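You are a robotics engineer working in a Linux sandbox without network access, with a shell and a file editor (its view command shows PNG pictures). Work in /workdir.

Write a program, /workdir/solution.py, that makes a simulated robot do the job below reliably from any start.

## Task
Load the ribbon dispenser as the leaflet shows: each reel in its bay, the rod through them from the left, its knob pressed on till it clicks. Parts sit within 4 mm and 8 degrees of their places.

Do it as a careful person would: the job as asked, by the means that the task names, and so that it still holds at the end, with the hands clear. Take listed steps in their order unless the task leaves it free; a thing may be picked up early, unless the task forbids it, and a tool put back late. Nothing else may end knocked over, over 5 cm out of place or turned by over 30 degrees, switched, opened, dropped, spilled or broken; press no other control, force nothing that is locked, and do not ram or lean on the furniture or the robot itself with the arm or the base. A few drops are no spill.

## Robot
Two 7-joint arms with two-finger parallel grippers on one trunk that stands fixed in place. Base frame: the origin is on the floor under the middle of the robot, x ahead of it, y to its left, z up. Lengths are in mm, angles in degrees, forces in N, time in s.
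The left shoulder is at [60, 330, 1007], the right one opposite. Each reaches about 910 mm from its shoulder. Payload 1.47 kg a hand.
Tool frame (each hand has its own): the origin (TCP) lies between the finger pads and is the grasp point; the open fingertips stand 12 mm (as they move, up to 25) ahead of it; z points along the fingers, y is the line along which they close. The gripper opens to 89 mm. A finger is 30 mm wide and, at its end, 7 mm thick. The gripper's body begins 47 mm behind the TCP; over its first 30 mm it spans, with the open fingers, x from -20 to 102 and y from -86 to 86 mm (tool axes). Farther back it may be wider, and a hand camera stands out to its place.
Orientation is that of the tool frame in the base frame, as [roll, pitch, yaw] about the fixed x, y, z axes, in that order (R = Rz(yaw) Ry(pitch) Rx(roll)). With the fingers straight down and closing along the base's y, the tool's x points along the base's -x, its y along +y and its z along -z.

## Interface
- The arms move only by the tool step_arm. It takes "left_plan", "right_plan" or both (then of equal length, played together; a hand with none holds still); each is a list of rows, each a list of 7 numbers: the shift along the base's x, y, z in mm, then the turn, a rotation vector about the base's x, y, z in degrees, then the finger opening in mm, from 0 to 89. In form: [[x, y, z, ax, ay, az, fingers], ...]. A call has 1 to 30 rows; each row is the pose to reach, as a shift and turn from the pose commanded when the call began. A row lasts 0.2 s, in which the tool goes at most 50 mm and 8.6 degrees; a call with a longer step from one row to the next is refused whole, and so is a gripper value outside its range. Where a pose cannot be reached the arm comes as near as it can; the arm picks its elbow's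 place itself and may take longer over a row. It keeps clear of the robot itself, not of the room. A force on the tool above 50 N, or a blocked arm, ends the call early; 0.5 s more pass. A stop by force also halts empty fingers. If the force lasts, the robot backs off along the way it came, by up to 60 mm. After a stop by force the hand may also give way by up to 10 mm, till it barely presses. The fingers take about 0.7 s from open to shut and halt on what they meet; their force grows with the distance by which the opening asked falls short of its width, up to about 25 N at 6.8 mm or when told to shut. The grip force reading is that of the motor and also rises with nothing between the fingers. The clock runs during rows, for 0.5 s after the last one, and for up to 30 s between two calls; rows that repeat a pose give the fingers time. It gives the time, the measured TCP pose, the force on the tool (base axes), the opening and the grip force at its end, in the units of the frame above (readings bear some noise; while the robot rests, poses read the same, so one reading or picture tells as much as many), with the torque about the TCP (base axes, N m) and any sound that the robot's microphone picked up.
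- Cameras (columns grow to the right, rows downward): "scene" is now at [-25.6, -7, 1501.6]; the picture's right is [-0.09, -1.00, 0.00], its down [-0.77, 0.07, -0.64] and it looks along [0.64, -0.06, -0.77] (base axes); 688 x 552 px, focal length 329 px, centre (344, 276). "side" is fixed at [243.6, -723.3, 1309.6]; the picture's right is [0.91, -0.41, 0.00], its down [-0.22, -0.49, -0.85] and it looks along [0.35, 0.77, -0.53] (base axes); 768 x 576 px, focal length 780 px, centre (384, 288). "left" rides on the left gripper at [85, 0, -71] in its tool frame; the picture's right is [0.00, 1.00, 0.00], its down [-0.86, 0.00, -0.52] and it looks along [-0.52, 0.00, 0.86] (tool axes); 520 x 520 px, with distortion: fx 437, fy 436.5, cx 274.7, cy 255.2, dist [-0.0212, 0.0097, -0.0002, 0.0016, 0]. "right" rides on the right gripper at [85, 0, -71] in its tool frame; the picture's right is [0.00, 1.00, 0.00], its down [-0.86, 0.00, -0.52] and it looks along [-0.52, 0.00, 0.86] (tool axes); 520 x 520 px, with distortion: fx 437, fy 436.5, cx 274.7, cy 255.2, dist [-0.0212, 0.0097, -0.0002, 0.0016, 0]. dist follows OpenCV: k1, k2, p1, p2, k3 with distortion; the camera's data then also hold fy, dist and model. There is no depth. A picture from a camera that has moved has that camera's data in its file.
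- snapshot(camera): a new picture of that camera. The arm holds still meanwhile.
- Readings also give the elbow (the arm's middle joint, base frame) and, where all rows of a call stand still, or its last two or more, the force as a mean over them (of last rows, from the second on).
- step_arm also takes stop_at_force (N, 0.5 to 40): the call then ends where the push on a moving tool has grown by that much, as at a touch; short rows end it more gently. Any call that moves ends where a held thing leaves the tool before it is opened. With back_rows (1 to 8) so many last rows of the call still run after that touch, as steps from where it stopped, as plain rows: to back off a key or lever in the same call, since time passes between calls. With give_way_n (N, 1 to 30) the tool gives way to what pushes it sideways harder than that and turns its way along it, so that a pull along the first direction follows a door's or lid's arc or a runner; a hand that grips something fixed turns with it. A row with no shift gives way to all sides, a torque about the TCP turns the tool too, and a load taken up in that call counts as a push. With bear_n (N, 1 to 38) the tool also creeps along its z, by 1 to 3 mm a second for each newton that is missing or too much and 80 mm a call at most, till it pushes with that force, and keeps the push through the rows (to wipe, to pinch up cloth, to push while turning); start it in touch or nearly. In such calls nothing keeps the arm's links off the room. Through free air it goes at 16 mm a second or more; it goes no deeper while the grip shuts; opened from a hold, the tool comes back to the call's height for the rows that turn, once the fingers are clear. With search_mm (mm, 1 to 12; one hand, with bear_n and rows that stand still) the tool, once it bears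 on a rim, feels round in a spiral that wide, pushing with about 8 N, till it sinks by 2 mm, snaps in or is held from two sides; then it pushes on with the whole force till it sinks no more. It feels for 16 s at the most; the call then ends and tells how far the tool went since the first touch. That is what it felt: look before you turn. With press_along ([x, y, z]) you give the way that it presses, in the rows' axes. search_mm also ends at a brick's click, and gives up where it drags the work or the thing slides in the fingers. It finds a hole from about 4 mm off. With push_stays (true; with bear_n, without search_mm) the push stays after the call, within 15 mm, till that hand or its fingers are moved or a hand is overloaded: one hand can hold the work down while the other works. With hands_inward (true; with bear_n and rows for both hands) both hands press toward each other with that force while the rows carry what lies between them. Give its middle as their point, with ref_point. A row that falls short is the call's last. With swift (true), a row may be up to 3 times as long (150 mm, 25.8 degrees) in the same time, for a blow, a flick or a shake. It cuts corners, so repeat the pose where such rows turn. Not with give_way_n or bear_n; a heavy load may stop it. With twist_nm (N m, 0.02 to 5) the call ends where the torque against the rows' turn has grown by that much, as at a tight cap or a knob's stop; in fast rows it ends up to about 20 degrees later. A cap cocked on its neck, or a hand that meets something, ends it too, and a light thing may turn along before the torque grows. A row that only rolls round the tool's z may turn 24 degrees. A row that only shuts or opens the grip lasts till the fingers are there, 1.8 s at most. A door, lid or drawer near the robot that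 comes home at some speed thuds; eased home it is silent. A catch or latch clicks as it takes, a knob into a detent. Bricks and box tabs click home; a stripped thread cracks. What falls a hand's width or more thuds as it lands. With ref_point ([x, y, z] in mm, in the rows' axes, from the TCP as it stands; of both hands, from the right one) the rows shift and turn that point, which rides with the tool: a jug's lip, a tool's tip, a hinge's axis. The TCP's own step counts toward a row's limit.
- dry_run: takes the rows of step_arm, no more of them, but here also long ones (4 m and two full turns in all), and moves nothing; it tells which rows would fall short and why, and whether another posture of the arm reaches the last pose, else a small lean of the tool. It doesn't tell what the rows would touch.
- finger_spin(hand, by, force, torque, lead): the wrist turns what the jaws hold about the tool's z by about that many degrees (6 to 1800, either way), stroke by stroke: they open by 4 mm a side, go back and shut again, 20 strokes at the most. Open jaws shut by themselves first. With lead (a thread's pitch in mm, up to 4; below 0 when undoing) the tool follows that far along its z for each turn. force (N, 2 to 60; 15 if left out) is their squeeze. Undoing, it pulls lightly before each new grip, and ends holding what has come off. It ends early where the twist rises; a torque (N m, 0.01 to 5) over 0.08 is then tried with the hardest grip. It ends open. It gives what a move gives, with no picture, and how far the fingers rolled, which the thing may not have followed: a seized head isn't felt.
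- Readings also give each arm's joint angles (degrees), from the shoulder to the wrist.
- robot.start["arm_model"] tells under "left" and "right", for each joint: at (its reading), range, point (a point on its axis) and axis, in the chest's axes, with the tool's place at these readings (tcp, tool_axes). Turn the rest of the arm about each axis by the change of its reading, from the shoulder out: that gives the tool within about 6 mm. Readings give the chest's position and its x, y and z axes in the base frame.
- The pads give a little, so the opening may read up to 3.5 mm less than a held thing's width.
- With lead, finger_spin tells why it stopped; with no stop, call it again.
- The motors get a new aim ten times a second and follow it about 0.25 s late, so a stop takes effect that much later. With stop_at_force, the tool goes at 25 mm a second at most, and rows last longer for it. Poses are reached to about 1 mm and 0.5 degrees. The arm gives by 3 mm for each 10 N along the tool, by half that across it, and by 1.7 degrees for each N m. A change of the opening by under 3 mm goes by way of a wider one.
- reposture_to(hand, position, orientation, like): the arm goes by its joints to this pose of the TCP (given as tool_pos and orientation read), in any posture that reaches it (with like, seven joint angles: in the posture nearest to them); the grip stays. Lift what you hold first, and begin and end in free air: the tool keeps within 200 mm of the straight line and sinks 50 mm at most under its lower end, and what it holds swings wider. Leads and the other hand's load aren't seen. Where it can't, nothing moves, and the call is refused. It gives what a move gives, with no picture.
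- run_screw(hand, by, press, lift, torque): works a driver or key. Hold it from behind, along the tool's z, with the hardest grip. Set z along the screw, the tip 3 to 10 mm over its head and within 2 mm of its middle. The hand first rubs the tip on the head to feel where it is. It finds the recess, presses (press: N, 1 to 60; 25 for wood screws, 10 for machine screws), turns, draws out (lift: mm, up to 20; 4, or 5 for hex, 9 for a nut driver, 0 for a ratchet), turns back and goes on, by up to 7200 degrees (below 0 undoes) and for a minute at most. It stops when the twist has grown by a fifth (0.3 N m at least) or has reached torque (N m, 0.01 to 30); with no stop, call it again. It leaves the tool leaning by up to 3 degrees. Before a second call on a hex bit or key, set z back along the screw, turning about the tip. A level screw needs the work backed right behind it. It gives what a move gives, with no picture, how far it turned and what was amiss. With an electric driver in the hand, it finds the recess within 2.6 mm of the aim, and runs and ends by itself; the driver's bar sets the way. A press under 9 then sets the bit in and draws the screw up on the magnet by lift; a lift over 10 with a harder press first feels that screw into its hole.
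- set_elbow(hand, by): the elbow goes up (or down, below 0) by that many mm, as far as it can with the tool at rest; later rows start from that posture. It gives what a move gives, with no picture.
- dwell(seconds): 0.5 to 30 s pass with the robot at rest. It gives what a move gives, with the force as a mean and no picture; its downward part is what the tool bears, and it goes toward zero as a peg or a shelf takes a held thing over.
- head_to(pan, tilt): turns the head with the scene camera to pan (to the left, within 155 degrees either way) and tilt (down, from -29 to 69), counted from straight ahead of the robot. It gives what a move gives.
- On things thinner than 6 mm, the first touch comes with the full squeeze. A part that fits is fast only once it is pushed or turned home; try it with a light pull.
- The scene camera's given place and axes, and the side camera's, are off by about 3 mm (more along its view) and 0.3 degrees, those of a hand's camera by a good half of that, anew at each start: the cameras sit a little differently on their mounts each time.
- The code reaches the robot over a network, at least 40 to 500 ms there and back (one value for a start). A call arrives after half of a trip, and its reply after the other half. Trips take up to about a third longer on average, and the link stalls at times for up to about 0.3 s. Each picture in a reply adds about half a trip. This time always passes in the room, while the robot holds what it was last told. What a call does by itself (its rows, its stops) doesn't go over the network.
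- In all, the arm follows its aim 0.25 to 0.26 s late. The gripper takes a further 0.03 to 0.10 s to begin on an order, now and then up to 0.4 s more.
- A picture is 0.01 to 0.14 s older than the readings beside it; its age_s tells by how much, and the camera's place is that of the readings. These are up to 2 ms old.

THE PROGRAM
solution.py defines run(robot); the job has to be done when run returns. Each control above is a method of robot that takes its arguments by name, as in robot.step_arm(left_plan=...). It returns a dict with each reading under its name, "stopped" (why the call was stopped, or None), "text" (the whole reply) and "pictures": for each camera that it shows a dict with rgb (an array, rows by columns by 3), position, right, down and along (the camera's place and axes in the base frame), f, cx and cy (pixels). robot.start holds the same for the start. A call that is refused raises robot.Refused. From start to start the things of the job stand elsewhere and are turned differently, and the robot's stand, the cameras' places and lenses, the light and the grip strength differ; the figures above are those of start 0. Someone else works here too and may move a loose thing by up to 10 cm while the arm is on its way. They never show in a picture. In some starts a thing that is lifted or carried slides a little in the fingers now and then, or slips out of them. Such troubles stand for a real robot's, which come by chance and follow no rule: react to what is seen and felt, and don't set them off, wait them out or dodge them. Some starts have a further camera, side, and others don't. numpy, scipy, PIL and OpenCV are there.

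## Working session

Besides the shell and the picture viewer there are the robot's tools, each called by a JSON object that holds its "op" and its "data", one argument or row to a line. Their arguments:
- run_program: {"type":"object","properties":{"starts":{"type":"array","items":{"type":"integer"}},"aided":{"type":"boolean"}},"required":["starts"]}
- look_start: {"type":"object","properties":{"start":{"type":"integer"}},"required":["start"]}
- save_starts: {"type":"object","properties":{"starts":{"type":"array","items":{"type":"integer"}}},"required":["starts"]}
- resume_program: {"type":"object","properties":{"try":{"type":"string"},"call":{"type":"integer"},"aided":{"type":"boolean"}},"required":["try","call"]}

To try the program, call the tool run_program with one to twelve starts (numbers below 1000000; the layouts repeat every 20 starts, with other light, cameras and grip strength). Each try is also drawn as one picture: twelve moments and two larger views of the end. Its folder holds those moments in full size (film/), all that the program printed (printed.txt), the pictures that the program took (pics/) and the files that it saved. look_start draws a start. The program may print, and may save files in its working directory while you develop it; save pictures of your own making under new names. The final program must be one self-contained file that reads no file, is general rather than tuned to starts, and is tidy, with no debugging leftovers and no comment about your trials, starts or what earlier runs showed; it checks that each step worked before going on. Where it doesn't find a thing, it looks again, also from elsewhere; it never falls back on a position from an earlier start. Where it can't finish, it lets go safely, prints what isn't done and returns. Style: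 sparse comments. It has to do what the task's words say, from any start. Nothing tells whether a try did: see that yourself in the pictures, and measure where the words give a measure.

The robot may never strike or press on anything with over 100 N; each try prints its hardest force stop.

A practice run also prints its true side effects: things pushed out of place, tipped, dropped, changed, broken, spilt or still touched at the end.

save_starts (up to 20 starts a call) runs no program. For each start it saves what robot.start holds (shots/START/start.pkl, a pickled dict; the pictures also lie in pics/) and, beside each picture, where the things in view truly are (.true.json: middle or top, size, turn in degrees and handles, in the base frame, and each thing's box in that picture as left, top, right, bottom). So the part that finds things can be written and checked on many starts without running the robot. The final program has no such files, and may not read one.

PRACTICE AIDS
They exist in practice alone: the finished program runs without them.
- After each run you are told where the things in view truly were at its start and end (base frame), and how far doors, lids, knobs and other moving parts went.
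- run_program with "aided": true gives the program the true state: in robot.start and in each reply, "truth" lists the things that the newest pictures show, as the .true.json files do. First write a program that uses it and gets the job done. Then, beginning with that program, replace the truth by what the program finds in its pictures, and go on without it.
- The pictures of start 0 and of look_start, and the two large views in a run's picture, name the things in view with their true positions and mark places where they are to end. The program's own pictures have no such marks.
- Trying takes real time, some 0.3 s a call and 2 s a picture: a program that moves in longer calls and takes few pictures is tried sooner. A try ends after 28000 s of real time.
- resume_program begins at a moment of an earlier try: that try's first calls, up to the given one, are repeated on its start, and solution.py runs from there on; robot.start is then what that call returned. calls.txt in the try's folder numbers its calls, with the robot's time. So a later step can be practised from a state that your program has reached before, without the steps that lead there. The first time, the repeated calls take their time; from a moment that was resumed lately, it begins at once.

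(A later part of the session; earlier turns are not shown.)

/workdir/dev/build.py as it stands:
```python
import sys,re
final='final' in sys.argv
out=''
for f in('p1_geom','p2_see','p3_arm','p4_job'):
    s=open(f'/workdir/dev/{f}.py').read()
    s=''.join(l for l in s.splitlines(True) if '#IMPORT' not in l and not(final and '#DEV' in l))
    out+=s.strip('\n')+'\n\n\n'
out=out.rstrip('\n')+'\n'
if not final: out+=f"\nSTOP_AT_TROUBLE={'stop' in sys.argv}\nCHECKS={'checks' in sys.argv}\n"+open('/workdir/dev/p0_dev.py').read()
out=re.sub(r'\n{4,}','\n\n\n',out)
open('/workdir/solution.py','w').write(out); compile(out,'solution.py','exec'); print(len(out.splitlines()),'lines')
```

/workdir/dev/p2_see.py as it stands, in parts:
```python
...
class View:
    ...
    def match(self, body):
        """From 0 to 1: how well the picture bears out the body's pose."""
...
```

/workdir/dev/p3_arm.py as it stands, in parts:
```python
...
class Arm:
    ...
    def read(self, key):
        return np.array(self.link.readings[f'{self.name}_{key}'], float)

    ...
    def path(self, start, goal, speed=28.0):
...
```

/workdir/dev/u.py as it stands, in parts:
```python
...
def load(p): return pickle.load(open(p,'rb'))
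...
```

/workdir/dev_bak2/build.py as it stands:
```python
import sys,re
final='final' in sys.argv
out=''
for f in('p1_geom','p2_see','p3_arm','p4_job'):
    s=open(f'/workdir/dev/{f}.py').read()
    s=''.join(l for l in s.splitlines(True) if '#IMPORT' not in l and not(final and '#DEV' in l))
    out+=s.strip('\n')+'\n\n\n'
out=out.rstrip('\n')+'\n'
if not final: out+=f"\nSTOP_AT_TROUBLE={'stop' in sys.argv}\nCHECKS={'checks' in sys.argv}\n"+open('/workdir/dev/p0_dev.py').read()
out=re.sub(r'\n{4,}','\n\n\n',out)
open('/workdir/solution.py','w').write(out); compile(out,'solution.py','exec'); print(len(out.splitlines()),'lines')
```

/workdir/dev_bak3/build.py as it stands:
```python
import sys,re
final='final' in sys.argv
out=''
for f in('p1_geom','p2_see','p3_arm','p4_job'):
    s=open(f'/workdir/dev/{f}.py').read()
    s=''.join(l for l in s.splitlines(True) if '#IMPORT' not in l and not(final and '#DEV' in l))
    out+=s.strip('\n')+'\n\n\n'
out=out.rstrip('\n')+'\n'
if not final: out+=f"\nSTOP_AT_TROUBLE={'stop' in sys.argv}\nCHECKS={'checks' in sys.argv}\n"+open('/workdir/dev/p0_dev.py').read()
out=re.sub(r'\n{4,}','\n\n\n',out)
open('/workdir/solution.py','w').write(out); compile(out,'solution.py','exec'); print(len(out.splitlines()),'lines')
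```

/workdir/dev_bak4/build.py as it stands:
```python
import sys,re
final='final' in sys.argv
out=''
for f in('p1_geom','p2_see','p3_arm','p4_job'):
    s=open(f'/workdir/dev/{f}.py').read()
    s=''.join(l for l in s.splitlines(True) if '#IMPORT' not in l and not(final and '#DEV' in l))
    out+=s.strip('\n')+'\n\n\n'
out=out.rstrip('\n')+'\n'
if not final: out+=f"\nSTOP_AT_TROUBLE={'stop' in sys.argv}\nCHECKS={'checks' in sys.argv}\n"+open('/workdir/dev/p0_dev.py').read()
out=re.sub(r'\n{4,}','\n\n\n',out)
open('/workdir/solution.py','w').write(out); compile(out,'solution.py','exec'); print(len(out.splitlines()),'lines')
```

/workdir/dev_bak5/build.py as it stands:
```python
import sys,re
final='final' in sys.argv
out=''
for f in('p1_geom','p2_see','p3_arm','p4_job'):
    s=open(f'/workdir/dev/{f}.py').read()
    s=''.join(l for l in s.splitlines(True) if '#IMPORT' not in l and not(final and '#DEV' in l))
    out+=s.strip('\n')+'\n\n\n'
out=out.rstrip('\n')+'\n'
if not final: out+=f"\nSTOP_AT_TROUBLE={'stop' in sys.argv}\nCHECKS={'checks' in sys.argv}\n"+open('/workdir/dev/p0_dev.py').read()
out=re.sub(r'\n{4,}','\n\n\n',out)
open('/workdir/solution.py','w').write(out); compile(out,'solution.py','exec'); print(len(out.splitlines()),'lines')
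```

```bash
cd /workdir; grep -h "^slid" runs/*/log.txt | cut -c1-200 | head -30; echo; for d in runs/032_* runs/031_*; do echo "$d"; grep -E "^(track|rod|slid) .*rod .*local|^rod rod" $d/log.txt | grep -v "array(\[-6" | sed -E 's/.*local., array\(\[([^]]*)\]\), array\(\[([^]]*)\].*/\1 | \2/' | tr -s ' ' | tr '\n' ';' | cut -c1-420; echo; done
```

```text
slid knob [ 631.41 -137.77  784.23] yaw 85.15 pitch 42.59 match [0.45] ('local', array([-4.61,  0.14, 23.96]), array([ 42.09,   3.65, -38.71])) ([631.0, -124.0, 791.0], 180.0, 90)
slid red reel [611.37  16.26 858.08] yaw 89.81 pitch 1.45 match [0.65] ('local', array([0.2 , 0.16, 7.46]), array([56.69, -0.01,  8.32])) ([611.0, 16.0, 857.0], 6.0, 89)
slid knob [633.54 -95.37 809.81] yaw 90.43 pitch 3.59 match [0.55] ('local', array([-14.38,   0.31,  13.78]), array([-55.98,  -0.14, -12.19])) ([634.0, -96.0, 810.0], 1.0, 92)
slid pink reel [630.18  -9.87 842.52] yaw 89.59 pitch -0.07 match [0.69] ('local', array([-15.02,   0.5 ,  23.45]), array([56.43,  0.31,  9.92])) 
slid 0.54 pink reel [576.29 -55.55 813.39] yaw 90.39 pitch 0.20 match [0.54] ('local', array([ 1.  , -0.32, 13.84]), array([56.34,  0.17, 10.44])) ([577.0, -56.0, 812.0], 23.0, 89)
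slid 0.53 purple reel [602.14 -54.35 813.91] yaw -90.48 pitch -0.34 match [0.53] ('local', array([-2.09,  0.28, 13.13]), array([56.35, -0.1 , 10.38])) ([602.0, -54.0, 813.0], 19.0, 90)
slid 0.54 purple reel [607.63 -39.94 813.05] yaw -89.91 pitch 0.13 match [0.54] ('local', array([ 1.25,  0.25, 18.87]), array([-49.65,  -0.16, -28.59])) ([608.0, -40.0, 812.0], -15.0, 90)
slid 0.50 purple reel [608.89 -45.08 807.91] yaw -89.47 pitch -0.20 match [0.5] ('local', array([ 1.23,  0.11, 18.71]), array([-49.72,  -0.17, -28.47])) ([609.0, -45.0, 807.0], -12.0, 90)
slid 0.54 purple reel [624.23 -22.69 812.73] yaw 105.29 pitch 0.00 match [0.54] ('local', array([-1.26, -0.15, 20.44]), array([28.82, -0.33, 49.52])) ([624.0, -22.0, 812.0], -165.0, 90)
slid 0.55 red reel [586.03 -60.43 812.66] yaw -89.85 pitch 0.27 match [0.55] ('local', array([15.4 ,  0.23, 22.99]), array([36.81, -0.43, 43.91])) ([586.0, -61.0, 812.0], -180.0, 90)
slid 0.53 pink reel [544.34 -53.03 852.37] yaw -89.41 pitch -3.31 match [0.53] ('local', array([ 2.5 ,  0.4 , 19.08]), array([-35.1 ,   1.29,  45.27])) ([544.0, -54.0, 853.0], 1.0, 91)
slid 0.54 red reel [604.38  14.3  853.58] yaw -89.92 pitch -0.14 match [0.54] ('local', array([ 0.12,  0.38, 14.14]), array([56.45,  0.05,  9.79])) 
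slid 0.52 pink reel [604.02 -16.62 812.83] yaw 89.87 pitch -0.18 match [0.52] ('local', array([-0.28,  0.18, 14.14]), array([56.39,  0.39, 10.13])) 
slid 0.52 pink reel [605.36 -15.3  814.02] yaw 89.89 pitch 0.16 match [0.52] ('local', array([-0.22,  0.29, 14.07]), array([56.4 ,  0.33, 10.08])) 
slid 0.50 purple reel [604.73 -48.75 812.79] yaw -89.92 pitch -0.17 match [0.5] ('local', array([-3.6 ,  0.29, 13.49]), array([56.43,  0.14,  9.92])) 
slid 0.53 knob [ 605.25 -115.95  791.51] yaw 89.98 pitch 0.14 match [0.53] ('local', array([ 9.63,  0.45, 15.82]), array([57.29,  0.22,  0.66])) 
slid 0.51 knob [ 633.59 -125.81  808.87] yaw 89.76 pitch 7.10 match [0.66] ('local', array([ 7.74,  0.31, 14.46]), array([56.88, -0.15, -6.89])) 
slid 0.53 pink reel [607.08 -17.59 813.18] yaw 89.67 pitch -0.04 match [0.53] ('local', array([ 0.12,  0.07, 14.48]), array([56.37,  0.03, 10.28])) 
slid 0.53 purple reel [606.68 -49.5  813.38] yaw -90.11 pitch 0.16 match [0.53] ('local', array([-2.55, -0.08, 14.29]), array([56.44, -0.09,  9.89])) 

runs/032_start4001
 6.73, 0.2 , 17.6 | 57.28, 0.14, 1.15; 7.04, 0.1 , 17.41 | 57.27, -0.06, -1.58; 4.97, 0.15, 19.07 | 57.3 , -0.03, -0.08;

runs/032_start4002
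 7.55, -0.15, 19.21 | 57.28, -0.21, -1.27; 7.6 , -0.17, 19.35 | 57.28, -0.15, -1.37; 6.68, -0.14, 20.15 | 57.3 , -0.21, -0.17;

runs/032_start4003
 8.41, 0. , 16.55 | 57.27, 0.11, -1.86; 8.35, -0.04, 16.72 | 57.27, -0.06, -1.81; 6.15, -0.07, 18.49 | 57.29, 0.12, -0.34;

runs/032_start4004
 6.67, 0.22, 17.81 | 57.28, 0.08, -1.49; 6.99, 0.28, 17.7 | 57.28, 0.01, -1.47; 7.02, 0.31, 17.79 | 57.29, -0.06, 0.58;

runs/032_start4005
 7.66, 0.23, 16.49 | 57.29, -0.07, 0.42; 7.35, 0.17, 16.69 | 57.29, -0.02, 0.72; 7.78, 0.17, 16.33 | 57.29, -0.02, 0.37; 9.89, 0.16, 22.29 | 57.18, 0.3 , -3.61;10.2 , 0.31, 21.98 | 57.17, 0.21, -3.72;11.01, 0.29, 21.27 | 57.25, 0.21, -2.27;

runs/032_start4006
 8.14, 0.53, 18.51 | 57.28, -0.31, -1.23; 8.23, 0.58, 18.24 | 57.28, -0.14, -1.29; 8.36, 0.54, 18.03 | 57.29, -0.1 , -0.48;

runs/032_start4007
 9.08, 0.12, 16.57 | 57.28, -0.22, -1.2 ; 9.14, 0.15, 16.74 | 57.28, -0.18, -1.12; 7.78, 0.21, 19.03 | 57.29, -0.31, -0.37;

runs/032_start4008

runs/032_start4009
 7.25, 0.3 , 17.83 | 57.28, -0.31, -1.15; 7.2 , 0.26, 17.88 | 57.29, -0.22, -0.98; 8.03, 0.26, 16.43 | 57.29, -0.21, 0.98;

runs/032_start4010
 7.18, 0.29, 17.55 | 57.28, 0.47, -1.21; 7.08, 0.26, 17.56 | 57.28, 0.32, -1.14; 7.62, 0.25, 17.21 | 57.29, 0.34, -0.07;

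runs/032_start4011
-111.94, 0.12, 9.9 | 57.07, -0.16, 5.11;16.52, 0.02, 17.06 | 51.21, 0.06, -25.69;16.68, -0.12, 17.12 | 51.34, 0.14, -25.43;15.56, -0.19, 17.96 | 51.77, 0.28, -24.55;

runs/032_start4013
 8.33, -0.1 , 17.41 | 57.29, -0.11, -1.01; 8.31, -0.1 , 17.5 | 57.29, -0.01, -0.99; 8.49, -0.09, 17.08 | 57.3 , -0.01, 0.04;

runs/031_start2001
 8.84, 0. , 16.16 | 57.28, -0.15, -1.43; 8.68, 0.1 , 16.06 | 57.28, -0.24, -1.22; 8.68, 0.08, 16.19 | 57.29, -0.24, 0.71;

runs/031_start2013
 7.68, -0.05, 20.09 | 57.29, 0.09, -1.02; 8.11, 0.02, 19.86 | 57.29, 0.09, -1.05; 7.38, 0.03, 20.66 | 57.29, 0.11, -0.28;

runs/031_start3006
 8.67, -0.07, 15.28 | 57.28, -0.07, -1.45; 8.66, 0.06, 15.54 | 57.28, -0.12, -1.49; 8.22, 0.09, 16.14 | 57.29, -0.22, 0.66;
```

```bash
cd /workdir; python - <<'E'
import glob,re,numpy as np,collections
for f in sorted(glob.glob('runs/*/log.txt')):
    prev=None
    if int(f[5:8])<12: continue
    for l in open(f):
        if l.startswith('pick'): prev=None
        m=re.match(r"track (\w+)( reel)? .*match \[(\S+) *\].*local', array\(\[([^\]]*)\]\), array\(\[([^\]]*)\]",l)
        if not m: continue
        p=np.array(m[4].split(','),float); a=np.array(m[5].split(','),float)
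        if p[2]>40 or float(m[3])<0.5: prev=None; continue
        if prev and prev[0]==m[1] and (np.linalg.norm(p-prev[1])>2.5 or np.linalg.norm(a-prev[2])>4): print(f[5:-8],m[1],prev[1],p,prev[2],a)
        prev=m[1],p,a
E
grep -l "slipped" runs/*/printed.txt | while read f; do echo "$f $(grep -o 'the [a-z ]* slipped' $f | tr '\n' ',')"; done
```

```text
012_start10 knob [ 8.47 -0.2  16.15] [ 5.920e+00 -1.000e-02  1.836e+01] [ 5.73e+01 -6.00e-02  1.00e-02] [57.03  3.76  4.01]
012_start12 knob [ 8.71  0.1  17.35] [ 5.8   0.06 20.32] [57.29  0.21  0.48] [57.09  0.18  4.84]
012_start5 knob [ 9.22  0.05 19.87] [ 7.43  0.12 21.45] [57.29  0.29 -0.26] [57.12 -1.54  4.17]
012_start9 knob [ 9.74 -0.11 15.37] [ 8.07 -0.02 16.94] [ 5.729e+01 -3.600e-01  5.000e-02] [57.14  3.03  2.92]
023_start7 pink [ 2.89  0.19 15.78] [ 3.25  0.19 15.48] [-23.44  -0.71  52.28] [-28.03   0.17  49.97]
032_start4010 knob [ 6.66  0.49 15.5 ] [ 7.7   0.3  14.41] [57.18 -2.29  2.78] [56.88 -0.22 -6.86]
runs/010_start4/printed.txt the stand slipped,the red reel slipped,
runs/011_start4/printed.txt the red reel slipped,
runs/012_start13/printed.txt the stand slipped,
runs/012_start14/printed.txt the pink reel slipped,
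runs/012_start8/printed.txt the pink reel slipped,the rod slipped,the knob slipped,the knob slipped,
runs/013_start13/printed.txt the stand slipped,
runs/013_start14/printed.txt the purple reel slipped,
runs/013_start15/printed.txt the rod slipped,
runs/013_start4/printed.txt the red reel slipped,the red reel slipped,the rod slipped,
runs/013_start7/printed.txt the red reel slipped,
runs/013_start8/printed.txt the rod slipped,
runs/014_start19/printed.txt the knob slipped,
runs/016_start16/printed.txt the red reel slipped,the knob slipped,the knob slipped,the knob slipped,
runs/016_start19/printed.txt the rod slipped,the knob slipped,the knob slipped,the knob slipped,
runs/016_start3/printed.txt the knob slipped,
runs/016_start5/printed.txt the knob slipped,the knob slipped,
runs/016_start9/printed.txt the knob slipped,
runs/017_start21/printed.txt the knob slipped,
runs/017_start33/printed.txt the purple reel slipped,
runs/018_start1044/printed.txt the stand slipped,the rod slipped,the rod slipped,
runs/018_start1048/printed.txt the red reel slipped,
runs/018_start1053/printed.txt the stand slipped,
runs/018_start1054/printed.txt the stand slipped,the red reel slipped,
runs/019_start1044/printed.txt the red reel slipped,the knob slipped,the knob slipped,
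runs/019_start1046/printed.txt the rod slipped,
runs/019_start1054/printed.txt the purple reel slipped,
runs/020_start10/printed.txt the purple reel slipped,the rod slipped,
runs/020_start11/printed.txt the rod slipped,
runs/020_start12/printed.txt the pink reel slipped,the rod slipped,the rod slipped,
runs/020_start17/printed.txt the rod slipped,
runs/020_start18/printed.txt the rod slipped,the rod slipped,the knob slipped,
runs/020_start2/printed.txt the pink reel slipped,the rod slipped,the rod slipped,the knob slipped,
runs/020_start3/printed.txt the red reel slipped,the pink reel slipped,
runs/020_start6/printed.txt the red reel slipped,the pink reel slipped,the rod slipped,
runs/021_start10/printed.txt the rod slipped,
runs/021_start11/printed.txt the rod slipped,
runs/021_start13/printed.txt the rod slipped,
runs/021_start17/printed.txt the rod slipped,the rod slipped,
runs/021_start2/printed.txt the rod slipped,
runs/021_start4/printed.txt the rod slipped,the rod slipped,
runs/021_start6/printed.txt the rod slipped,
runs/021_start7/printed.txt the red reel slipped,
runs/022_start0/printed.txt the rod slipped,the rod slipped,the knob slipped,
runs/022_start1/printed.txt the rod slipped,the rod slipped,the knob slipped,
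runs/022_start14/printed.txt the purple reel slipped,
runs/022_start15/printed.txt the rod slipped,the rod slipped,
runs/022_start16/printed.txt the rod slipped,
runs/022_start3/printed.txt the rod slipped,the rod slipped,the knob slipped,
runs/022_start4/printed.txt the rod slipped,
runs/022_start5/printed.txt the rod slipped,the rod slipped,
runs/022_start8/printed.txt the pink reel slipped,the rod slipped,the rod slipped,the knob slipped,
runs/022_start9/printed.txt the rod slipped,the rod slipped,the knob slipped,
runs/024_start2004/printed.txt the rod slipped,
runs/024_start2005/printed.txt the rod slipped,the rod slipped,
runs/024_start2009/printed.txt the knob slipped,
runs/025_start2010/printed.txt the stand slipped,
runs/025_start2012/printed.txt the rod slipped,
runs/025_start2018/printed.txt the red reel slipped,
runs/030_start3000/printed.txt the knob slipped,
runs/032_start4001/printed.txt the stand slipped,
runs/032_start4005/printed.txt the rod slipped,the rod slipped,
runs/032_start4008/printed.txt the pink reel slipped,the rod slipped,
runs/032_start4011/printed.txt the rod slipped,the rod slipped,
runs/032_start4013/printed.txt the red reel slipped,
```

```bash
cd /workdir; python dev/build.py final; cp -r dev dev_bak7; cp solution.py dev_bak7/final_v3.py; md5sum solution.py; diff dev_bak6/final_v2.py solution.py; grep -n "dev_\|open(\|truth\|DEV" solution.py; python -m pyflakes solution.py 2>/dev/null; awk 'length>125' solution.py | wc -l
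```

```text
1570 lines
c8dcc2bf83162f86745928da9eec0936  solution.py
1384c1384,1388
<         return seen and size(part.local.p - part.place.p) < 3.5 and askew < 6
---
>         home = seen and size(part.local.p - part.place.p) < 3.5 and askew < 6
>         if home:
>             # Its seat fixes a part's axis better than one picture does.
>             part.local = Pose(part.local.p, part.place.R)
>         return home
1473a1478,1483
>         def lookout():
>             """The pose before the wall, tipped back as far as the camera needs to see past the reels."""
>             pose = off_wall(knob.local, 30)
>             centre, low = pose @ knob.local.p, max(0, between(pose.axis, Z) - 90)
>             return Pose(centre, turn(low * pose.R[:, 1])) @ (pose + -centre)
> 
1474a1485
>             arm.move(lookout())
1484c1495
<         self.travel(arm, off_wall(knob.local, 30) + 15 * Z)
---
>         self.travel(arm, lookout() + 15 * Z)
1488c1499
<         self.travel(arm, off_wall(knob.local, 30))
---
>         self.travel(arm, lookout())
0
```

{"op": "run_program", "data": {
  "starts": [5010,5011,5012,5013,5014,5015,5016,5017,5018,5019]
}}

```text
start 5010: the program ran to its end; ended at 801 s after 367 calls; force stops 0; side effects: none; picture: runs/033_start5010/film.png
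truly, at the start (base frame, mm): ribbon dispenser stand middle [695.0, -80.0, 774.0], turned 13.0 degrees; satin ribbon reel middle [699.0, -277.0, 777.0], turned -172.0 degrees; satin ribbon reel middle [631.0, -287.0, 777.0], turned -172.0 degrees; satin ribbon reel middle [756.0, -270.0, 777.0], turned -172.0 degrees; dispenser rod middle [663.0, 158.0, 766.0], turned -47.0 degrees; rod knob middle [724.0, 124.0, 764.0], turned 98.0 degrees; rod rest middle [691.0, 160.0, 753.0], turned -79.0 degrees; spool cradle middle [687.0, -279.0, 752.0], turned 8.0 degrees; letter peg middle [520.0, 480.0, 767.0], turned -90.0 degrees
truly, at the end (base frame, mm): ribbon dispenser stand middle [626.0, -33.0, 774.0], turned -90.0 degrees; satin ribbon reel middle [627.0, 1.0, 789.0], turned 0.0 degrees; satin ribbon reel middle [626.0, -29.0, 789.0], turned 0.0 degrees; satin ribbon reel middle [626.0, -64.0, 789.0], turned 0.0 degrees; dispenser rod middle [627.0, -30.0, 791.0], turned 0.0 degrees; rod knob middle [626.0, -101.0, 791.0], turned 0.0 degrees; letter peg middle [520.0, 480.0, 767.0], turned -90.0 degrees; letter peg middle [575.0, 480.0, 767.0], turned -90.0 degrees; letter rack middle [575.0, 480.0, 750.0], turned -90.0 degrees; letter peg middle [630.0, 480.0, 767.0], turned -90.0 degrees; peg holder middle [575.0, 665.0, 758.0], turned -90.0 degrees
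While threading the rod: the rod slipped out of the fingers.
The dispenser is loaded.

start 5011: the program ran to its end; ended at 635 s after 308 calls; force stops 0; side effects: none; picture: runs/033_start5011/film.png
truly, at the start (base frame, mm): ribbon dispenser stand middle [575.0, -163.0, 774.0], turned -32.0 degrees; satin ribbon reel middle [585.0, -344.0, 777.0], turned 175.0 degrees; satin ribbon reel middle [516.0, -338.0, 777.0], turned 175.0 degrees; satin ribbon reel middle [642.0, -349.0, 777.0], turned 175.0 degrees; dispenser rod middle [558.0, 178.0, 766.0], turned -56.0 degrees; rod knob middle [613.0, 134.0, 764.0], turned 89.0 degrees; spool cradle middle [573.0, -343.0, 752.0], turned -5.0 degrees; rod rest middle [586.0, 175.0, 753.0], turned -89.0 degrees
truly, at the end (base frame, mm): ribbon dispenser stand middle [566.0, -76.0, 774.0], turned -89.0 degrees; satin ribbon reel middle [566.0, -42.0, 789.0], turned -179.0 degrees; satin ribbon reel middle [566.0, -73.0, 789.0], turned -180.0 degrees; satin ribbon reel middle [567.0, -107.0, 789.0], turned -179.0 degrees; dispenser rod middle [566.0, -73.0, 791.0], turned -179.0 degrees; rod knob middle [567.0, -144.0, 791.0], turned -180.0 degrees; letter peg middle [420.0, 430.0, 767.0], turned -90.0 degrees; letter peg middle [475.0, 430.0, 767.0], turned -90.0 degrees; letter rack middle [475.0, 430.0, 750.0], turned -90.0 degrees; letter peg middle [530.0, 430.0, 767.0], turned -90.0 degrees; peg holder middle [475.0, 615.0, 758.0], turned -90.0 degrees; spool cradle middle [573.0, -343.0, 752.0], turned -5.0 degrees; stamp handle middle [575.0, 615.0, 790.0], turned -90.0 degrees; handle rest middle [575.0, 615.0, 749.0], turned -90.0 degrees
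The dispenser is loaded.

start 5012: the program ran to its end; ended at 646 s after 323 calls; force stops 0; side effects: none; picture: runs/033_start5012/film.png
truly, at the start (base frame, mm): ribbon dispenser stand middle [585.0, -148.0, 774.0], turned -56.0 degrees; satin ribbon reel middle [644.0, -370.0, 777.0], turned 156.0 degrees; satin ribbon reel middle [581.0, -342.0, 777.0], turned 156.0 degrees; satin ribbon reel middle [696.0, -393.0, 777.0], turned 156.0 degrees; dispenser rod middle [634.0, 132.0, 766.0], turned -44.0 degrees; rod knob middle [697.0, 101.0, 764.0], turned 101.0 degrees; rod rest middle [662.0, 135.0, 753.0], turned -76.0 degrees; spool cradle middle [633.0, -365.0, 752.0], turned -24.0 degrees; letter peg middle [470.0, 380.0, 767.0], turned -90.0 degrees; letter peg middle [525.0, 380.0, 767.0], turned -90.0 degrees; letter rack middle [525.0, 380.0, 750.0], turned -90.0 degrees; letter peg middle [580.0, 380.0, 767.0], turned -90.0 degrees
truly, at the end (base frame, mm): ribbon dispenser stand middle [586.0, -53.0, 774.0], turned -90.0 degrees; satin ribbon reel middle [586.0, -19.0, 789.0], turned -180.0 degrees; satin ribbon reel middle [586.0, -49.0, 789.0], turned -180.0 degrees; satin ribbon reel middle [586.0, -84.0, 789.0], turned -180.0 degrees; dispenser rod middle [586.0, -49.0, 791.0], turned -180.0 degrees; rod knob middle [586.0, -121.0, 791.0], turned 180.0 degrees; letter peg middle [470.0, 380.0, 767.0], turned -90.0 degrees; letter peg middle [525.0, 380.0, 767.0], turned -90.0 degrees; letter rack middle [525.0, 380.0, 750.0], turned -90.0 degrees; peg holder middle [525.0, 565.0, 758.0], turned -90.0 degrees; letter peg middle [580.0, 380.0, 767.0], turned -90.0 degrees; stamp handle middle [625.0, 565.0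, 790.0], turned -90.0 degrees; spool cradle middle [633.0, -364.0, 752.0], turned -24.0 degrees; handle rest middle [625.0, 565.0, 749.0], turned -90.0 degrees; letter peg middle [470.0, 750.0, 767.0], turned -90.0 degrees; letter peg middle [525.0, 750.0, 767.0], turned -90.0 degrees
The dispenser is loaded.

start 5013: the program ran to its end; ended at 747 s after 317 calls; force stops 0; side effects: none; picture: runs/033_start5013/film.png
truly, at the start (base frame, mm): ribbon dispenser stand middle [621.0, -88.0, 774.0], turned -155.0 degrees; satin ribbon reel middle [645.0, -273.0, 777.0], turned -173.0 degrees; satin ribbon reel middle [577.0, -282.0, 777.0], turned -173.0 degrees; satin ribbon reel middle [702.0, -266.0, 777.0], turned -173.0 degrees; dispenser rod middle [603.0, 193.0, 766.0], turned -66.0 degrees; rod knob middle [650.0, 140.0, 764.0], turned 79.0 degrees; rod rest middle [630.0, 185.0, 753.0], turned -98.0 degrees; letter peg middle [470.0, 480.0, 767.0], turned -90.0 degrees; letter peg middle [525.0, 480.0, 767.0], turned -90.0 degrees; spool cradle middle [634.0, -274.0, 752.0], turned 7.0 degrees; letter rack middle [525.0, 480.0, 750.0], turned -90.0 degrees; letter peg middle [580.0, 480.0, 767.0], turned -90.0 degrees
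truly, at the end (base frame, mm): ribbon dispenser stand middle [608.0, -21.0, 774.0], turned -91.0 degrees; satin ribbon reel middle [609.0, 12.0, 789.0], turned -1.0 degrees; satin ribbon reel middle [608.0, -18.0, 789.0], turned -1.0 degrees; satin ribbon reel middle [608.0, -53.0, 789.0], turned -1.0 degrees; dispenser rod middle [608.0, -18.0, 791.0], turned -1.0 degrees; rod knob middle [608.0, -89.0, 791.0], turned -1.0 degrees; letter peg middle [470.0, 480.0, 767.0], turned -90.0 degrees; letter peg middle [525.0, 480.0, 767.0], turned -90.0 degrees; letter rack middle [525.0, 480.0, 750.0], turned -90.0 degrees; letter peg middle [580.0, 480.0, 767.0], turned -90.0 degrees; peg holder middle [525.0, 665.0, 758.0], turned -90.0 degrees; spool cradle middle [634.0, -275.0, 752.0], turned 7.0 degrees; stamp handle middle [625.0, 665.0, 790.0], turned -90.0 degrees
The dispenser is loaded.

start 5014: the program ran to its end; ended at 1247 s after 527 calls; force stops 0; side effects: none; picture: runs/033_start5014/film.png
truly, at the start (base frame, mm): ribbon dispenser stand middle [600.0, -90.0, 774.0], turned 111.0 degrees; satin ribbon reel middle [628.0, -339.0, 777.0], turned -173.0 degrees; satin ribbon reel middle [560.0, -348.0, 777.0], turned -173.0 degrees; satin ribbon reel middle [685.0, -332.0, 777.0], turned -173.0 degrees; dispenser rod middle [613.0, 206.0, 766.0], turned -73.0 degrees; rod knob middle [653.0, 149.0, 764.0], turned 72.0 degrees; rod rest middle [639.0, 195.0, 753.0], turned -105.0 degrees; spool cradle middle [616.0, -340.0, 752.0], turned 7.0 degrees
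truly, at the end (base frame, mm): ribbon dispenser stand middle [607.0, -24.0, 774.0], turned -90.0 degrees; satin ribbon reel middle [607.0, 10.0, 789.0], turned 0.0 degrees; satin ribbon reel middle [607.0, -20.0, 789.0], turned 180.0 degrees; satin ribbon reel middle [607.0, -55.0, 789.0], turned 180.0 degrees; dispenser rod middle [607.0, -21.0, 791.0], turned -180.0 degrees; rod knob middle [607.0, -92.0, 791.0], turned -180.0 degrees; letter peg middle [470.0, 430.0, 767.0], turned -90.0 degrees; letter peg middle [525.0, 430.0, 767.0], turned -90.0 degrees; letter rack middle [525.0, 430.0, 750.0], turned -90.0 degrees; letter peg middle [580.0, 430.0, 767.0], turned -90.0 degrees; peg holder middle [525.0, 615.0, 758.0], turned -90.0 degrees; spool cradle middle [616.0, -340.0, 752.0], turned 7.0 degrees; stamp handle middle [625.0, 615.0, 790.0], turned -90.0 degrees; handle rest middle [625.0, 615.0, 749.0], turned -90.0 degrees
While setting the stand: the views of the stand disagree.
While loading the red reel: the red reel slipped out of the fingers.
While threading the rod: the rod slipped out of the fingers.
While pressing the knob on: the knob is not where it was.
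While pressing the knob on: the knob slipped out of the fingers.
The dispenser is loaded.

start 5015: the program ran to its end; ended at 612 s after 302 calls; force stops 0; side effects: none; picture: runs/033_start5015/film.png
truly, at the start (base frame, mm): ribbon dispenser stand middle [592.0, -157.0, 774.0], turned 121.0 degrees; satin ribbon reel middle [598.0, -328.0, 777.0], turned -169.0 degrees; satin ribbon reel middle [530.0, -342.0, 777.0], turned -169.0 degrees; satin ribbon reel middle [654.0, -317.0, 777.0], turned -169.0 degrees; dispenser rod middle [534.0, 192.0, 766.0], turned -74.0 degrees; rod knob middle [572.0, 134.0, 764.0], turned 70.0 degrees; spool cradle middle [586.0, -330.0, 752.0], turned 11.0 degrees; rod rest middle [559.0, 180.0, 753.0], turned -107.0 degrees; leaflet middle [794.0, -95.0, 873.0], turned -90.0 degrees
truly, at the end (base frame, mm): ribbon dispenser stand middle [575.0, -64.0, 774.0], turned -90.0 degrees; satin ribbon reel middle [575.0, -30.0, 789.0], turned 0.0 degrees; satin ribbon reel middle [575.0, -61.0, 789.0], turned 0.0 degrees; satin ribbon reel middle [576.0, -95.0, 789.0], turned 0.0 degrees; dispenser rod middle [576.0, -59.0, 791.0], turned 0.0 degrees; rod knob middle [576.0, -130.0, 791.0], turned -180.0 degrees; letter peg middle [420.0, 430.0, 767.0], turned -90.0 degrees; letter peg middle [475.0, 430.0, 767.0], turned -90.0 degrees; letter rack middle [475.0, 430.0, 750.0], turned -90.0 degrees; letter peg middle [530.0, 430.0, 767.0], turned -90.0 degrees; peg holder middle [475.0, 615.0, 758.0], turned -90.0 degrees; stamp handle middle [575.0, 615.0, 790.0], turned -90.0 degrees; spool cradle middle [586.0, -330.0, 752.0], turned 12.0 degrees; handle rest middle [575.0, 615.0, 749.0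], turned -90.0 degrees; rod rest middle [560.0, 180.0, 753.0], turned -107.0 degrees
The dispenser is loaded.

start 5016: the program ran to its end; ended at 1120 s after 446 calls; force stops 0; side effects: none; picture: runs/033_start5016/film.png
truly, at the start (base frame, mm): ribbon dispenser stand middle [677.0, -28.0, 774.0], turned -53.0 degrees; satin ribbon reel middle [684.0, -276.0, 777.0], turned -158.0 degrees; satin ribbon reel middle [620.0, -301.0, 777.0], turned -158.0 degrees; satin ribbon reel middle [737.0, -255.0, 777.0], turned -158.0 degrees; dispenser rod middle [658.0, 244.0, 766.0], turned -61.0 degrees; rod knob middle [709.0, 196.0, 764.0], turned 84.0 degrees; rod rest middle [685.0, 239.0, 753.0], turned -93.0 degrees; letter peg middle [520.0, 480.0, 767.0], turned -90.0 degrees; letter peg middle [575.0, 480.0, 767.0], turned -90.0 degrees; letter rack middle [575.0, 480.0, 750.0], turned -90.0 degrees
truly, at the end (base frame, mm): ribbon dispenser stand middle [635.0, 2.0, 774.0], turned -90.0 degrees; satin ribbon reel middle [635.0, 36.0, 789.0], turned 0.0 degrees; satin ribbon reel middle [635.0, 5.0, 789.0], turned 0.0 degrees; satin ribbon reel middle [635.0, -29.0, 789.0], turned 0.0 degrees; dispenser rod middle [635.0, 5.0, 791.0], turned 0.0 degrees; rod knob middle [635.0, -66.0, 791.0], turned 0.0 degrees; letter peg middle [520.0, 480.0, 767.0], turned -90.0 degrees; letter peg middle [575.0, 480.0, 767.0], turned -90.0 degrees; letter rack middle [575.0, 480.0, 750.0], turned -90.0 degrees; letter peg middle [630.0, 480.0, 767.0], turned -90.0 degrees; peg holder middle [575.0, 665.0, 758.0], turned -90.0 degrees
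While setting the stand: the stand slipped out of the fingers.
While loading the red reel: the red reel slipped out of the fingers.
While loading the red reel: the red reel slipped out of the fingers.
While pressing the knob on: the knob slipped out of the fingers.
While pressing the knob on: no hand can grip the knob.
While pressing the knob on: no hand can grip the knob.
The dispenser is loaded.

start 5017: the program ran to its end; ended at 608 s after 275 calls; force stops 0; side effects: none; picture: runs/033_start5017/film.png
truly, at the start (base frame, mm): ribbon dispenser stand middle [574.0, -118.0, 774.0], turned -44.0 degrees; satin ribbon reel middle [583.0, -342.0, 777.0], turned 149.0 degrees; satin ribbon reel middle [524.0, -307.0, 777.0], turned 149.0 degrees; satin ribbon reel middle [632.0, -372.0, 777.0], turned 149.0 degrees; dispenser rod middle [549.0, 189.0, 766.0], turned -55.0 degrees; rod knob middle [604.0, 147.0, 764.0], turned 90.0 degrees; spool cradle middle [573.0, -336.0, 752.0], turned -31.0 degrees; rod rest middle [577.0, 187.0, 753.0], turned -88.0 degrees
truly, at the end (base frame, mm): ribbon dispenser stand middle [575.0, -66.0, 774.0], turned -90.0 degrees; satin ribbon reel middle [574.0, -32.0, 789.0], turned -180.0 degrees; satin ribbon reel middle [575.0, -62.0, 789.0], turned -180.0 degrees; satin ribbon reel middle [575.0, -97.0, 789.0], turned -180.0 degrees; dispenser rod middle [575.0, -63.0, 791.0], turned -180.0 degrees; rod knob middle [575.0, -134.0, 791.0], turned 180.0 degrees; letter peg middle [420.0, 430.0, 767.0], turned -90.0 degrees; letter peg middle [475.0, 430.0, 767.0], turned -90.0 degrees; letter rack middle [475.0, 430.0, 750.0], turned -90.0 degrees; letter peg middle [530.0, 430.0,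 767.0], turned -90.0 degrees; peg holder middle [475.0, 615.0, 758.0], turned -90.0 degrees; spool cradle middle [573.0, -336.0, 752.0], turned -31.0 degrees; stamp handle middle [575.0, 615.0, 790.0], turned -90.0 degrees; handle rest middle [575.0, 615.0, 749.0], turned -90.0 degrees; rod rest middle [577.0, 187.0, 753.0], turned -88.0 degrees
The dispenser is loaded.

start 5018: the program ran to its end; ended at 688 s after 324 calls; force stops 0; side effects: none; picture: runs/033_start5018/film.png
truly, at the start (base frame, mm): ribbon dispenser stand middle [671.0, 1.0, 774.0], turned -18.0 degrees; satin ribbon reel middle [694.0, -227.0, 777.0], turned -156.0 degrees; satin ribbon reel middle [630.0, -254.0, 777.0], turned -156.0 degrees; satin ribbon reel middle [746.0, -204.0, 777.0], turned -156.0 degrees; dispenser rod middle [605.0, 190.0, 766.0], turned -62.0 degrees; rod knob middle [655.0, 141.0, 764.0], turned 83.0 degrees; rod rest middle [633.0, 184.0, 753.0], turned -95.0 degrees; spool cradle middle [683.0, -231.0, 752.0], turned 24.0 degrees; letter peg middle [520.0, 480.0, 767.0], turned -90.0 degrees; letter peg middle [575.0, 480.0, 767.0], turned -90.0 degrees; letter rack middle [575.0, 480.0, 750.0], turned -90.0 degrees
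truly, at the end (base frame, mm): ribbon dispenser stand middle [626.0, -2.0, 774.0], turned -90.0 degrees; satin ribbon reel middle [626.0, 34.0, 789.0], turned 1.0 degrees; satin ribbon reel middle [626.0, 3.0, 789.0], turned -179.0 degrees; satin ribbon reel middle [626.0, -31.0, 789.0], turned 0.0 degrees; dispenser rod middle [626.0, 3.0, 791.0], turned -179.0 degrees; rod knob middle [627.0, -68.0, 791.0], turned -180.0 degrees; letter peg middle [520.0, 480.0, 767.0], turned -90.0 degrees; letter peg middle [575.0, 480.0, 767.0], turned -90.0 degrees; letter rack middle [575.0, 480.0, 750.0], turned -90.0 degrees; letter peg middle [630.0, 480.0, 767.0], turned -90.0 degrees; peg holder middle [575.0, 665.0, 758.0], turned -90.0 degrees
While loading the red reel: the red reel is not where it was.
The dispenser is loaded.

start 5019: the program ran to its end; ended at 867 s after 363 calls; force stops 0; side effects: dispenser knob on the floor; picture: runs/033_start5019/film.png
truly, at the start (base frame, mm): ribbon dispenser stand middle [699.0, -42.0, 774.0], turned -136.0 degrees; satin ribbon reel middle [750.0, -219.0, 777.0], turned -180.0 degrees; satin ribbon reel middle [681.0, -220.0, 777.0], turned -180.0 degrees; satin ribbon reel middle [807.0, -219.0, 777.0], turned -180.0 degrees; dispenser rod middle [730.0, 205.0, 766.0], turned -70.0 degrees; rod knob middle [772.0, 149.0, 764.0], turned 74.0 degrees
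truly, at the end (base frame, mm): ribbon dispenser stand middle [679.0, -1.0, 774.0], turned -90.0 degrees; satin ribbon reel middle [679.0, 33.0, 789.0], turned -32.0 degrees; satin ribbon reel middle [679.0, 3.0, 789.0], turned -178.0 degrees; satin ribbon reel middle [679.0, -32.0, 789.0], turned 180.0 degrees; dispenser rod middle [679.0, 2.0, 791.0], turned 180.0 degrees; rod knob middle [280.0, -10.0, 11.0], turned 116.0 degrees; letter peg middle [570.0, 530.0, 767.0], turned -90.0 degrees; letter peg middle [625.0, 530.0, 767.0], turned -90.0 degrees; letter rack middle [625.0, 530.0, 750.0], turned -90.0 degrees; letter peg middle [680.0, 530.0, 767.0], turned -90.0 degrees
While pressing the knob on: the knob slipped out of the fingers.
While pressing the knob on: the knob was not found.
While pressing the knob on: the knob was not found.
While pressing the knob on: the knob was not found.
Stopped, since the knob was not found. Not done: pressing the knob on.
```

```bash
cd /workdir; python - <<'E'
import glob,re,numpy as np
for f in sorted(glob.glob('runs/*/log.txt')):
    n=int(f[5:8])
    if n not in (10,11,12,13,17,18,19,32): continue
    L=open(f).read().splitlines(); t0=None; last=None; drop=None
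    for l in L:
        m=re.match(r'  (\d+) (\S+) (left|right) n(\d+) \[([^\]]*)\].*-> \[([^\]]*)\].* gap (\S+)',l)
        if m:
            row=np.array(m[5].split(),float); p=np.array(m[6].split(','),float); gap=float(m[7])
            if row[6]==0 and gap>4 and not row[:6].any() and t0 is None: t0,p0,hand,w=float(m[2]),p,m[3],gap
            elif t0 and m[3]==hand and row[6]==0 and gap<w-4: drop=drop or (float(m[2])-t0,p-p0,row[:3],'thud' in l)
            elif t0 and m[3]==hand and row[6]>0: t0=None
        if l.startswith('TROUBLE') :
            if 'slipped' in l and drop: print(f[5:-8],l[12:23],f'{drop[0]:.0f}s',drop[1].round(),drop[2])
            drop=None
E
cat dev/exp3.py | head -60
```

```text
010_start4 stand slipp 4s [-18.  77.  11.] [-19.2  76.    8.2]
010_start4 red reel sl 5s [ -9. 200.  84.] [-12.9 291.4  -9.3]
011_start4 red reel sl 5s [ -9. 212.  86.] [-10.4 291.8  -9.6]
012_start13 stand slipp 4s [-15.  60.  14.] [-18.7  61.1   8.6]
012_start14 pink reel s 6s [ 44. 314.  84.] [ 46.  322.3  -9.6]
012_start8 pink reel s 2s [-1.  1. 86.] [ 0.   0.  84.3]
012_start8 rod slipped 2s [ 2.  0. 77.] [ 0.   0.  77.7]
012_start8 knob slippe 8s [ -74. -295.   80.] [ -75.9 -295.6   -1. ]
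012_start8 knob slippe 6s [-52. -31.  97.] [-115.7  -67.8   -2.5]
013_start13 stand slipp 4s [-37. -21.  13.] [-40.  -21.3   8.2]
013_start14 purple reel 7s [-62. 211.  73.] [-82.6 273.3  11.4]
013_start15 rod slipped 1s [ 1.  1. 11.] [ 0.  0. 10.]
013_start4 red reel sl 6s [-13. 224.  74.] [-12.3 296.5  11.2]
013_start4 red reel sl 6s [ 17.  42. 100.] [32.7 97.6 22.3]
013_start4 rod slipped 5s [ -21. -120.   46.] [ -21.  -118.9   10. ]
013_start7 red reel sl 6s [ -3. 149.  68.] [ -5.4 300.1  12.1]
013_start8 rod slipped 5s [ -4. -76.  42.] [ -4.  -77.8  10.9]
017_start21 knob slippe 5s [  4. -55.  77.] [   1.3 -288.    39.6]
017_start33 purple reel 7s [-82. 164.  74.] [-99.9 201.5  11.3]
018_start1044 stand slipp 4s [-13.  82.  17.] [-15.7  80.4   7.8]
018_start1044 rod slipped 5s [ -43. -117.   46.] [ -43.3 -117.    10.8]
018_start1044 rod slipped 3s [ 0. -1. 49.] [-0.2  0.  37.8]
018_start1048 red reel sl 7s [-72. 224.  74.] [-84.2 262.3  11.9]
018_start1053 stand slipp 4s [-18.  59.   8.] [-18.9  60.2   8.5]
018_start1054 stand slipp 7s [ 4. 63. 15.] [ 2.1 60.8  8.2]
018_start1054 red reel sl 7s [  8. 298.  74.] [ 10.4 343.6  11.4]
019_start1044 red reel sl 6s [ -7. 254.  74.] [ -7.5 303.1  11.4]
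019_start1044 knob slippe 7s [  70. -235.   91.] [  70.7 -236.4   39.8]
019_start1044 knob slippe 20s [  1. -18.  54.] [  88.9 -120.6   -2.9]
019_start1046 rod slipped 48s [ -13. -148.   35.] [ -0.2 -36.6  -0. ]
019_start1054 purple reel 7s [-79. 236.  74.] [-88.6 266.6  11.4]
032_start4001 stand slipp 6s [-6. -2. 18.] [-9.2 -3.7  8.4]
032_start4005 rod slipped 32s [  3. -44.  25.] [-0.6  0.7 -0.2]
032_start4005 rod slipped 5s [ 0. -1. 51.] [ 0.2 -0.1 40.3]
032_start4008 pink reel s 10s [-16. 202.  74.] [-16.7 222.1  10.9]
032_start4008 rod slipped 6s [-1.  1. 36.] [-0.3 -0.5 25.8]
032_start4011 rod slipped 7s [ 18. -97.  48.] [ 16.7 -97.5  11. ]
032_start4011 rod slipped 5s [ 1.  0. 49.] [-0.   0.1 39.5]
032_start4013 red reel sl 9s [-31. 234.  72.] [-35.8 288.2  11.6]
import sys,subprocess
subprocess.run(['python','/workdir/dev/build.py'])
open('/workdir/solution.py','a').write(f'''
EACH = {sys.argv[1]}; DONE = [0]; RNG = np.random.default_rng(int(time.time() * 1000) % 2 ** 31)
def sight_rod(self):
    arm, b = self.left, self.rod
    dev_print('EXP held for use', DONE[0])
    if DONE[0] >= EACH:
        self.unload(arm); raise KeyboardInterrupt
    corner = self.leaflet.pose @ (-210, 0, 0)
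    for _ in range(400):
        p = corner + (RNG.uniform(-90, -45), RNG.uniform(-30, 90), 34)
        start = placing(b.local, p, turn(RNG.uniform(-105, -75) * Z) @ X)
        if arm.reaches(start + 20 * X, 0.3) and self.clear(self.points(arm, start + 16 * X, 45), -4) and self.clear(self.points(arm, start), 5): break
    else:
        dev_print('EXP no place'); self.unload(arm); raise KeyboardInterrupt
    DONE[0] += 1
    self.travel(arm, start + -24 * X + 25 * Z)
    rows = [[*map(float, arm.aim.step_to(start + x * X + up * Z)), g] for x, up, g in ((-20, 10, 0), (-12, 0, 0), (2, 0, 45), (16, 0, 45), (16, 10, 45), (16, 30, 45), (10, 50, 45))]
    self.link('step_arm', left_plan=rows)
    arm.aim = arm.pose; arm.release(); b.drop()
    self.link('dwell', seconds=4); self.park(arm); self.snap()
    t = dev_truth(b)
    dev_print('EXP', (p - corner).round(), 'end', (np.array(t[0]) - corner).round().astype(int) if t else 'none')
    if t and t[0][2] < 700: raise KeyboardInterrupt
    raise Trouble('dropped')
Job.sight_rod = sight_rod
_snap = Workplace.snap
def snap(self, arm=None):
    DEV.truth = None
    return _snap(self, arm)
Workplace.snap = snap
_take = Arm.take
def take(self, body, width):
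    dev_print('EXP take', self.name, body.name, body.hold, body.cramped)
    return _take(self, body, width)
Arm.take = take
def run(robot):
    job = Job(robot); dev_start(job); shaken = False; n = 0
    try:
      while n < 6 and job.misses < 2:
        name, step = [s for s in job.remaining() if 'reel' not in s[0]][0]
        try:
            (job.recover if shaken else step)(); shaken = False
        except Trouble as t:
            dev_trouble(t); shaken = True; job.setbacks += 1
            if str(t) != 'dropped': n += 1
    except KeyboardInterrupt: pass
    job.leave()
''')
```

```bash
cd /workdir; cat > /tmp/cams.py <<'E'
import sys,glob,json,os
d=sys.argv[1]
for f in sorted(glob.glob(d+'/pics/*.json'))[-int(sys.argv[2]):]:
    j=json.load(open(f)); print(os.path.basename(f)[:-5],j['position'],end='; ')
E
python /tmp/cams.py runs/033_start5016 40; echo; echo; python /tmp/cams.py runs/033_start5019 45
```

```text
288_left [633.6, 135.2, 899.7]; 292_right [494.3, -130.4, 976.5]; 295_left [634.9, 131.8, 877.9]; 297_right [494.3, -130.5, 976.5]; 301_right [494.3, -130.5, 976.5]; 305_right [494.3, -130.5, 976.5]; 308_right [494.3, -130.5, 976.5]; 311_right [494.3, -130.5, 976.5]; 316_right [494.3, -130.5, 976.5]; 319_right [494.3, -130.5, 976.5]; 323_right [494.3, -130.4, 976.5]; 330_scene [-26.7, -0.0, 1499.6]; 333_left [631.7, 102.0, 954.7]; 336_left [700.1, 67.8, 905.1]; 341_left [716.6, 281.0, 903.6]; 350_left [715.6, 281.0, 891.9]; 361_right [556.9, 92.2, 960.2]; 364_scene [-26.7, -0.0, 1499.6]; 367_left [543.5, 43.4, 955.9]; 371_right [518.8, 172.7, 954.9]; 374_right [471.2, 96.1, 891.4]; 381_right [555.4, 92.5, 960.5]; 384_scene [-26.7, -0.0, 1499.6]; 386_scene [-26.7, -0.0, 1499.6]; 389_right [513.4, 173.5, 954.2]; 392_right [472.1, 95.8, 892.4]; 399_right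 [555.5, 93.4, 960.2]; 402_scene [-26.7, -0.0, 1499.6]; 404_scene [-26.7, -0.0, 1499.6]; 407_right [512.9, 173.5, 954.6]; 410_right [471.1, 96.1, 891.4]; 416_left [603.7, 101.7, 918.5]; 424_left [595.8, 72.6, 931.1]; 436_scene [-26.7, -0.0, 1499.6]; 439_right [520.8, -32.3, 954.6]; 442_right [721.6, -93.0, 891.6]; 446_right [676.7, -113.7, 885.9]; 455_right [634.3, -19.8, 894.7]; 464_right [632.9, -18.6, 877.9]; 487_right [554.5, 92.4, 959.8]; 

212_left [679.4, 131.7, 879.3]; 214_right [520.7, -154.0, 930.6]; 219_right [520.8, -154.0, 930.5]; 222_right [520.8, -154.0, 930.5]; 226_right [520.8, -154.0, 930.6]; 229_right [520.7, -154.0, 930.5]; 234_right [520.8, -154.0, 930.5]; 237_right [520.7, -153.9, 930.6]; 242_right [520.7, -153.9, 930.5]; 249_right [599.5, 92.2, 960.0]; 253_scene [-26.9, 0.1, 1499.4]; 256_left [675.0, 29.5, 931.0]; 260_left [746.5, 24.3, 904.6]; 266_left [764.4, 238.5, 903.4]; 274_left [770.6, 236.7, 892.9]; 286_right [599.5, 92.5, 960.2]; 289_scene [-26.9, 0.1, 1499.4]; 292_left [584.3, 118.3, 955.1]; 295_scene [-26.9, 0.1, 1499.4]; 297_scene [-26.9, 0.1, 1499.4]; 300_right [670.0, 158.9, 976.0]; 304_right [559.7, -305.4, 955.9]; 309_right [541.5, 42.7, 954.2]; 313_left [700.3, 156.0, 955.1]; 318_right [558.4, -454.2, 955.4]; 325_right [728.2, 59.1, 980.5]; 329_scene [-26.9, 0.1, 1499.4]; 332_left [740.8, 117.5, 954.3]; 335_scene [-26.9, 0.1, 1499.4]; 337_scene [-26.9, 0.1, 1499.4]; 341_right [559.2, -5.1, 955.0]; 345_right [542.1, -107.6, 955.3]; 348_right [696.8, 43.0, 955.3]; 355_left [559.6, 356.4, 955.0]; 360_right [542.5, -257.8, 955.5]; 367_right [616.9, -104.8, 959.8]; 372_scene [-26.9, 0.1, 1499.4]; 376_left [601.1, 318.9, 954.3]; 380_scene [-26.9, 0.1, 1499.4]; 382_scene [-26.9, 0.1, 1499.4]; 385_right [520.1, 169.0, 956.1]; 388_right [695.9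, -106.8, 955.8]; 392_right [558.5, -155.1, 954.4]; 398_left [541.6, 156.2, 954.4]; 403_right [696.4, -257.7, 954.5]; 
```

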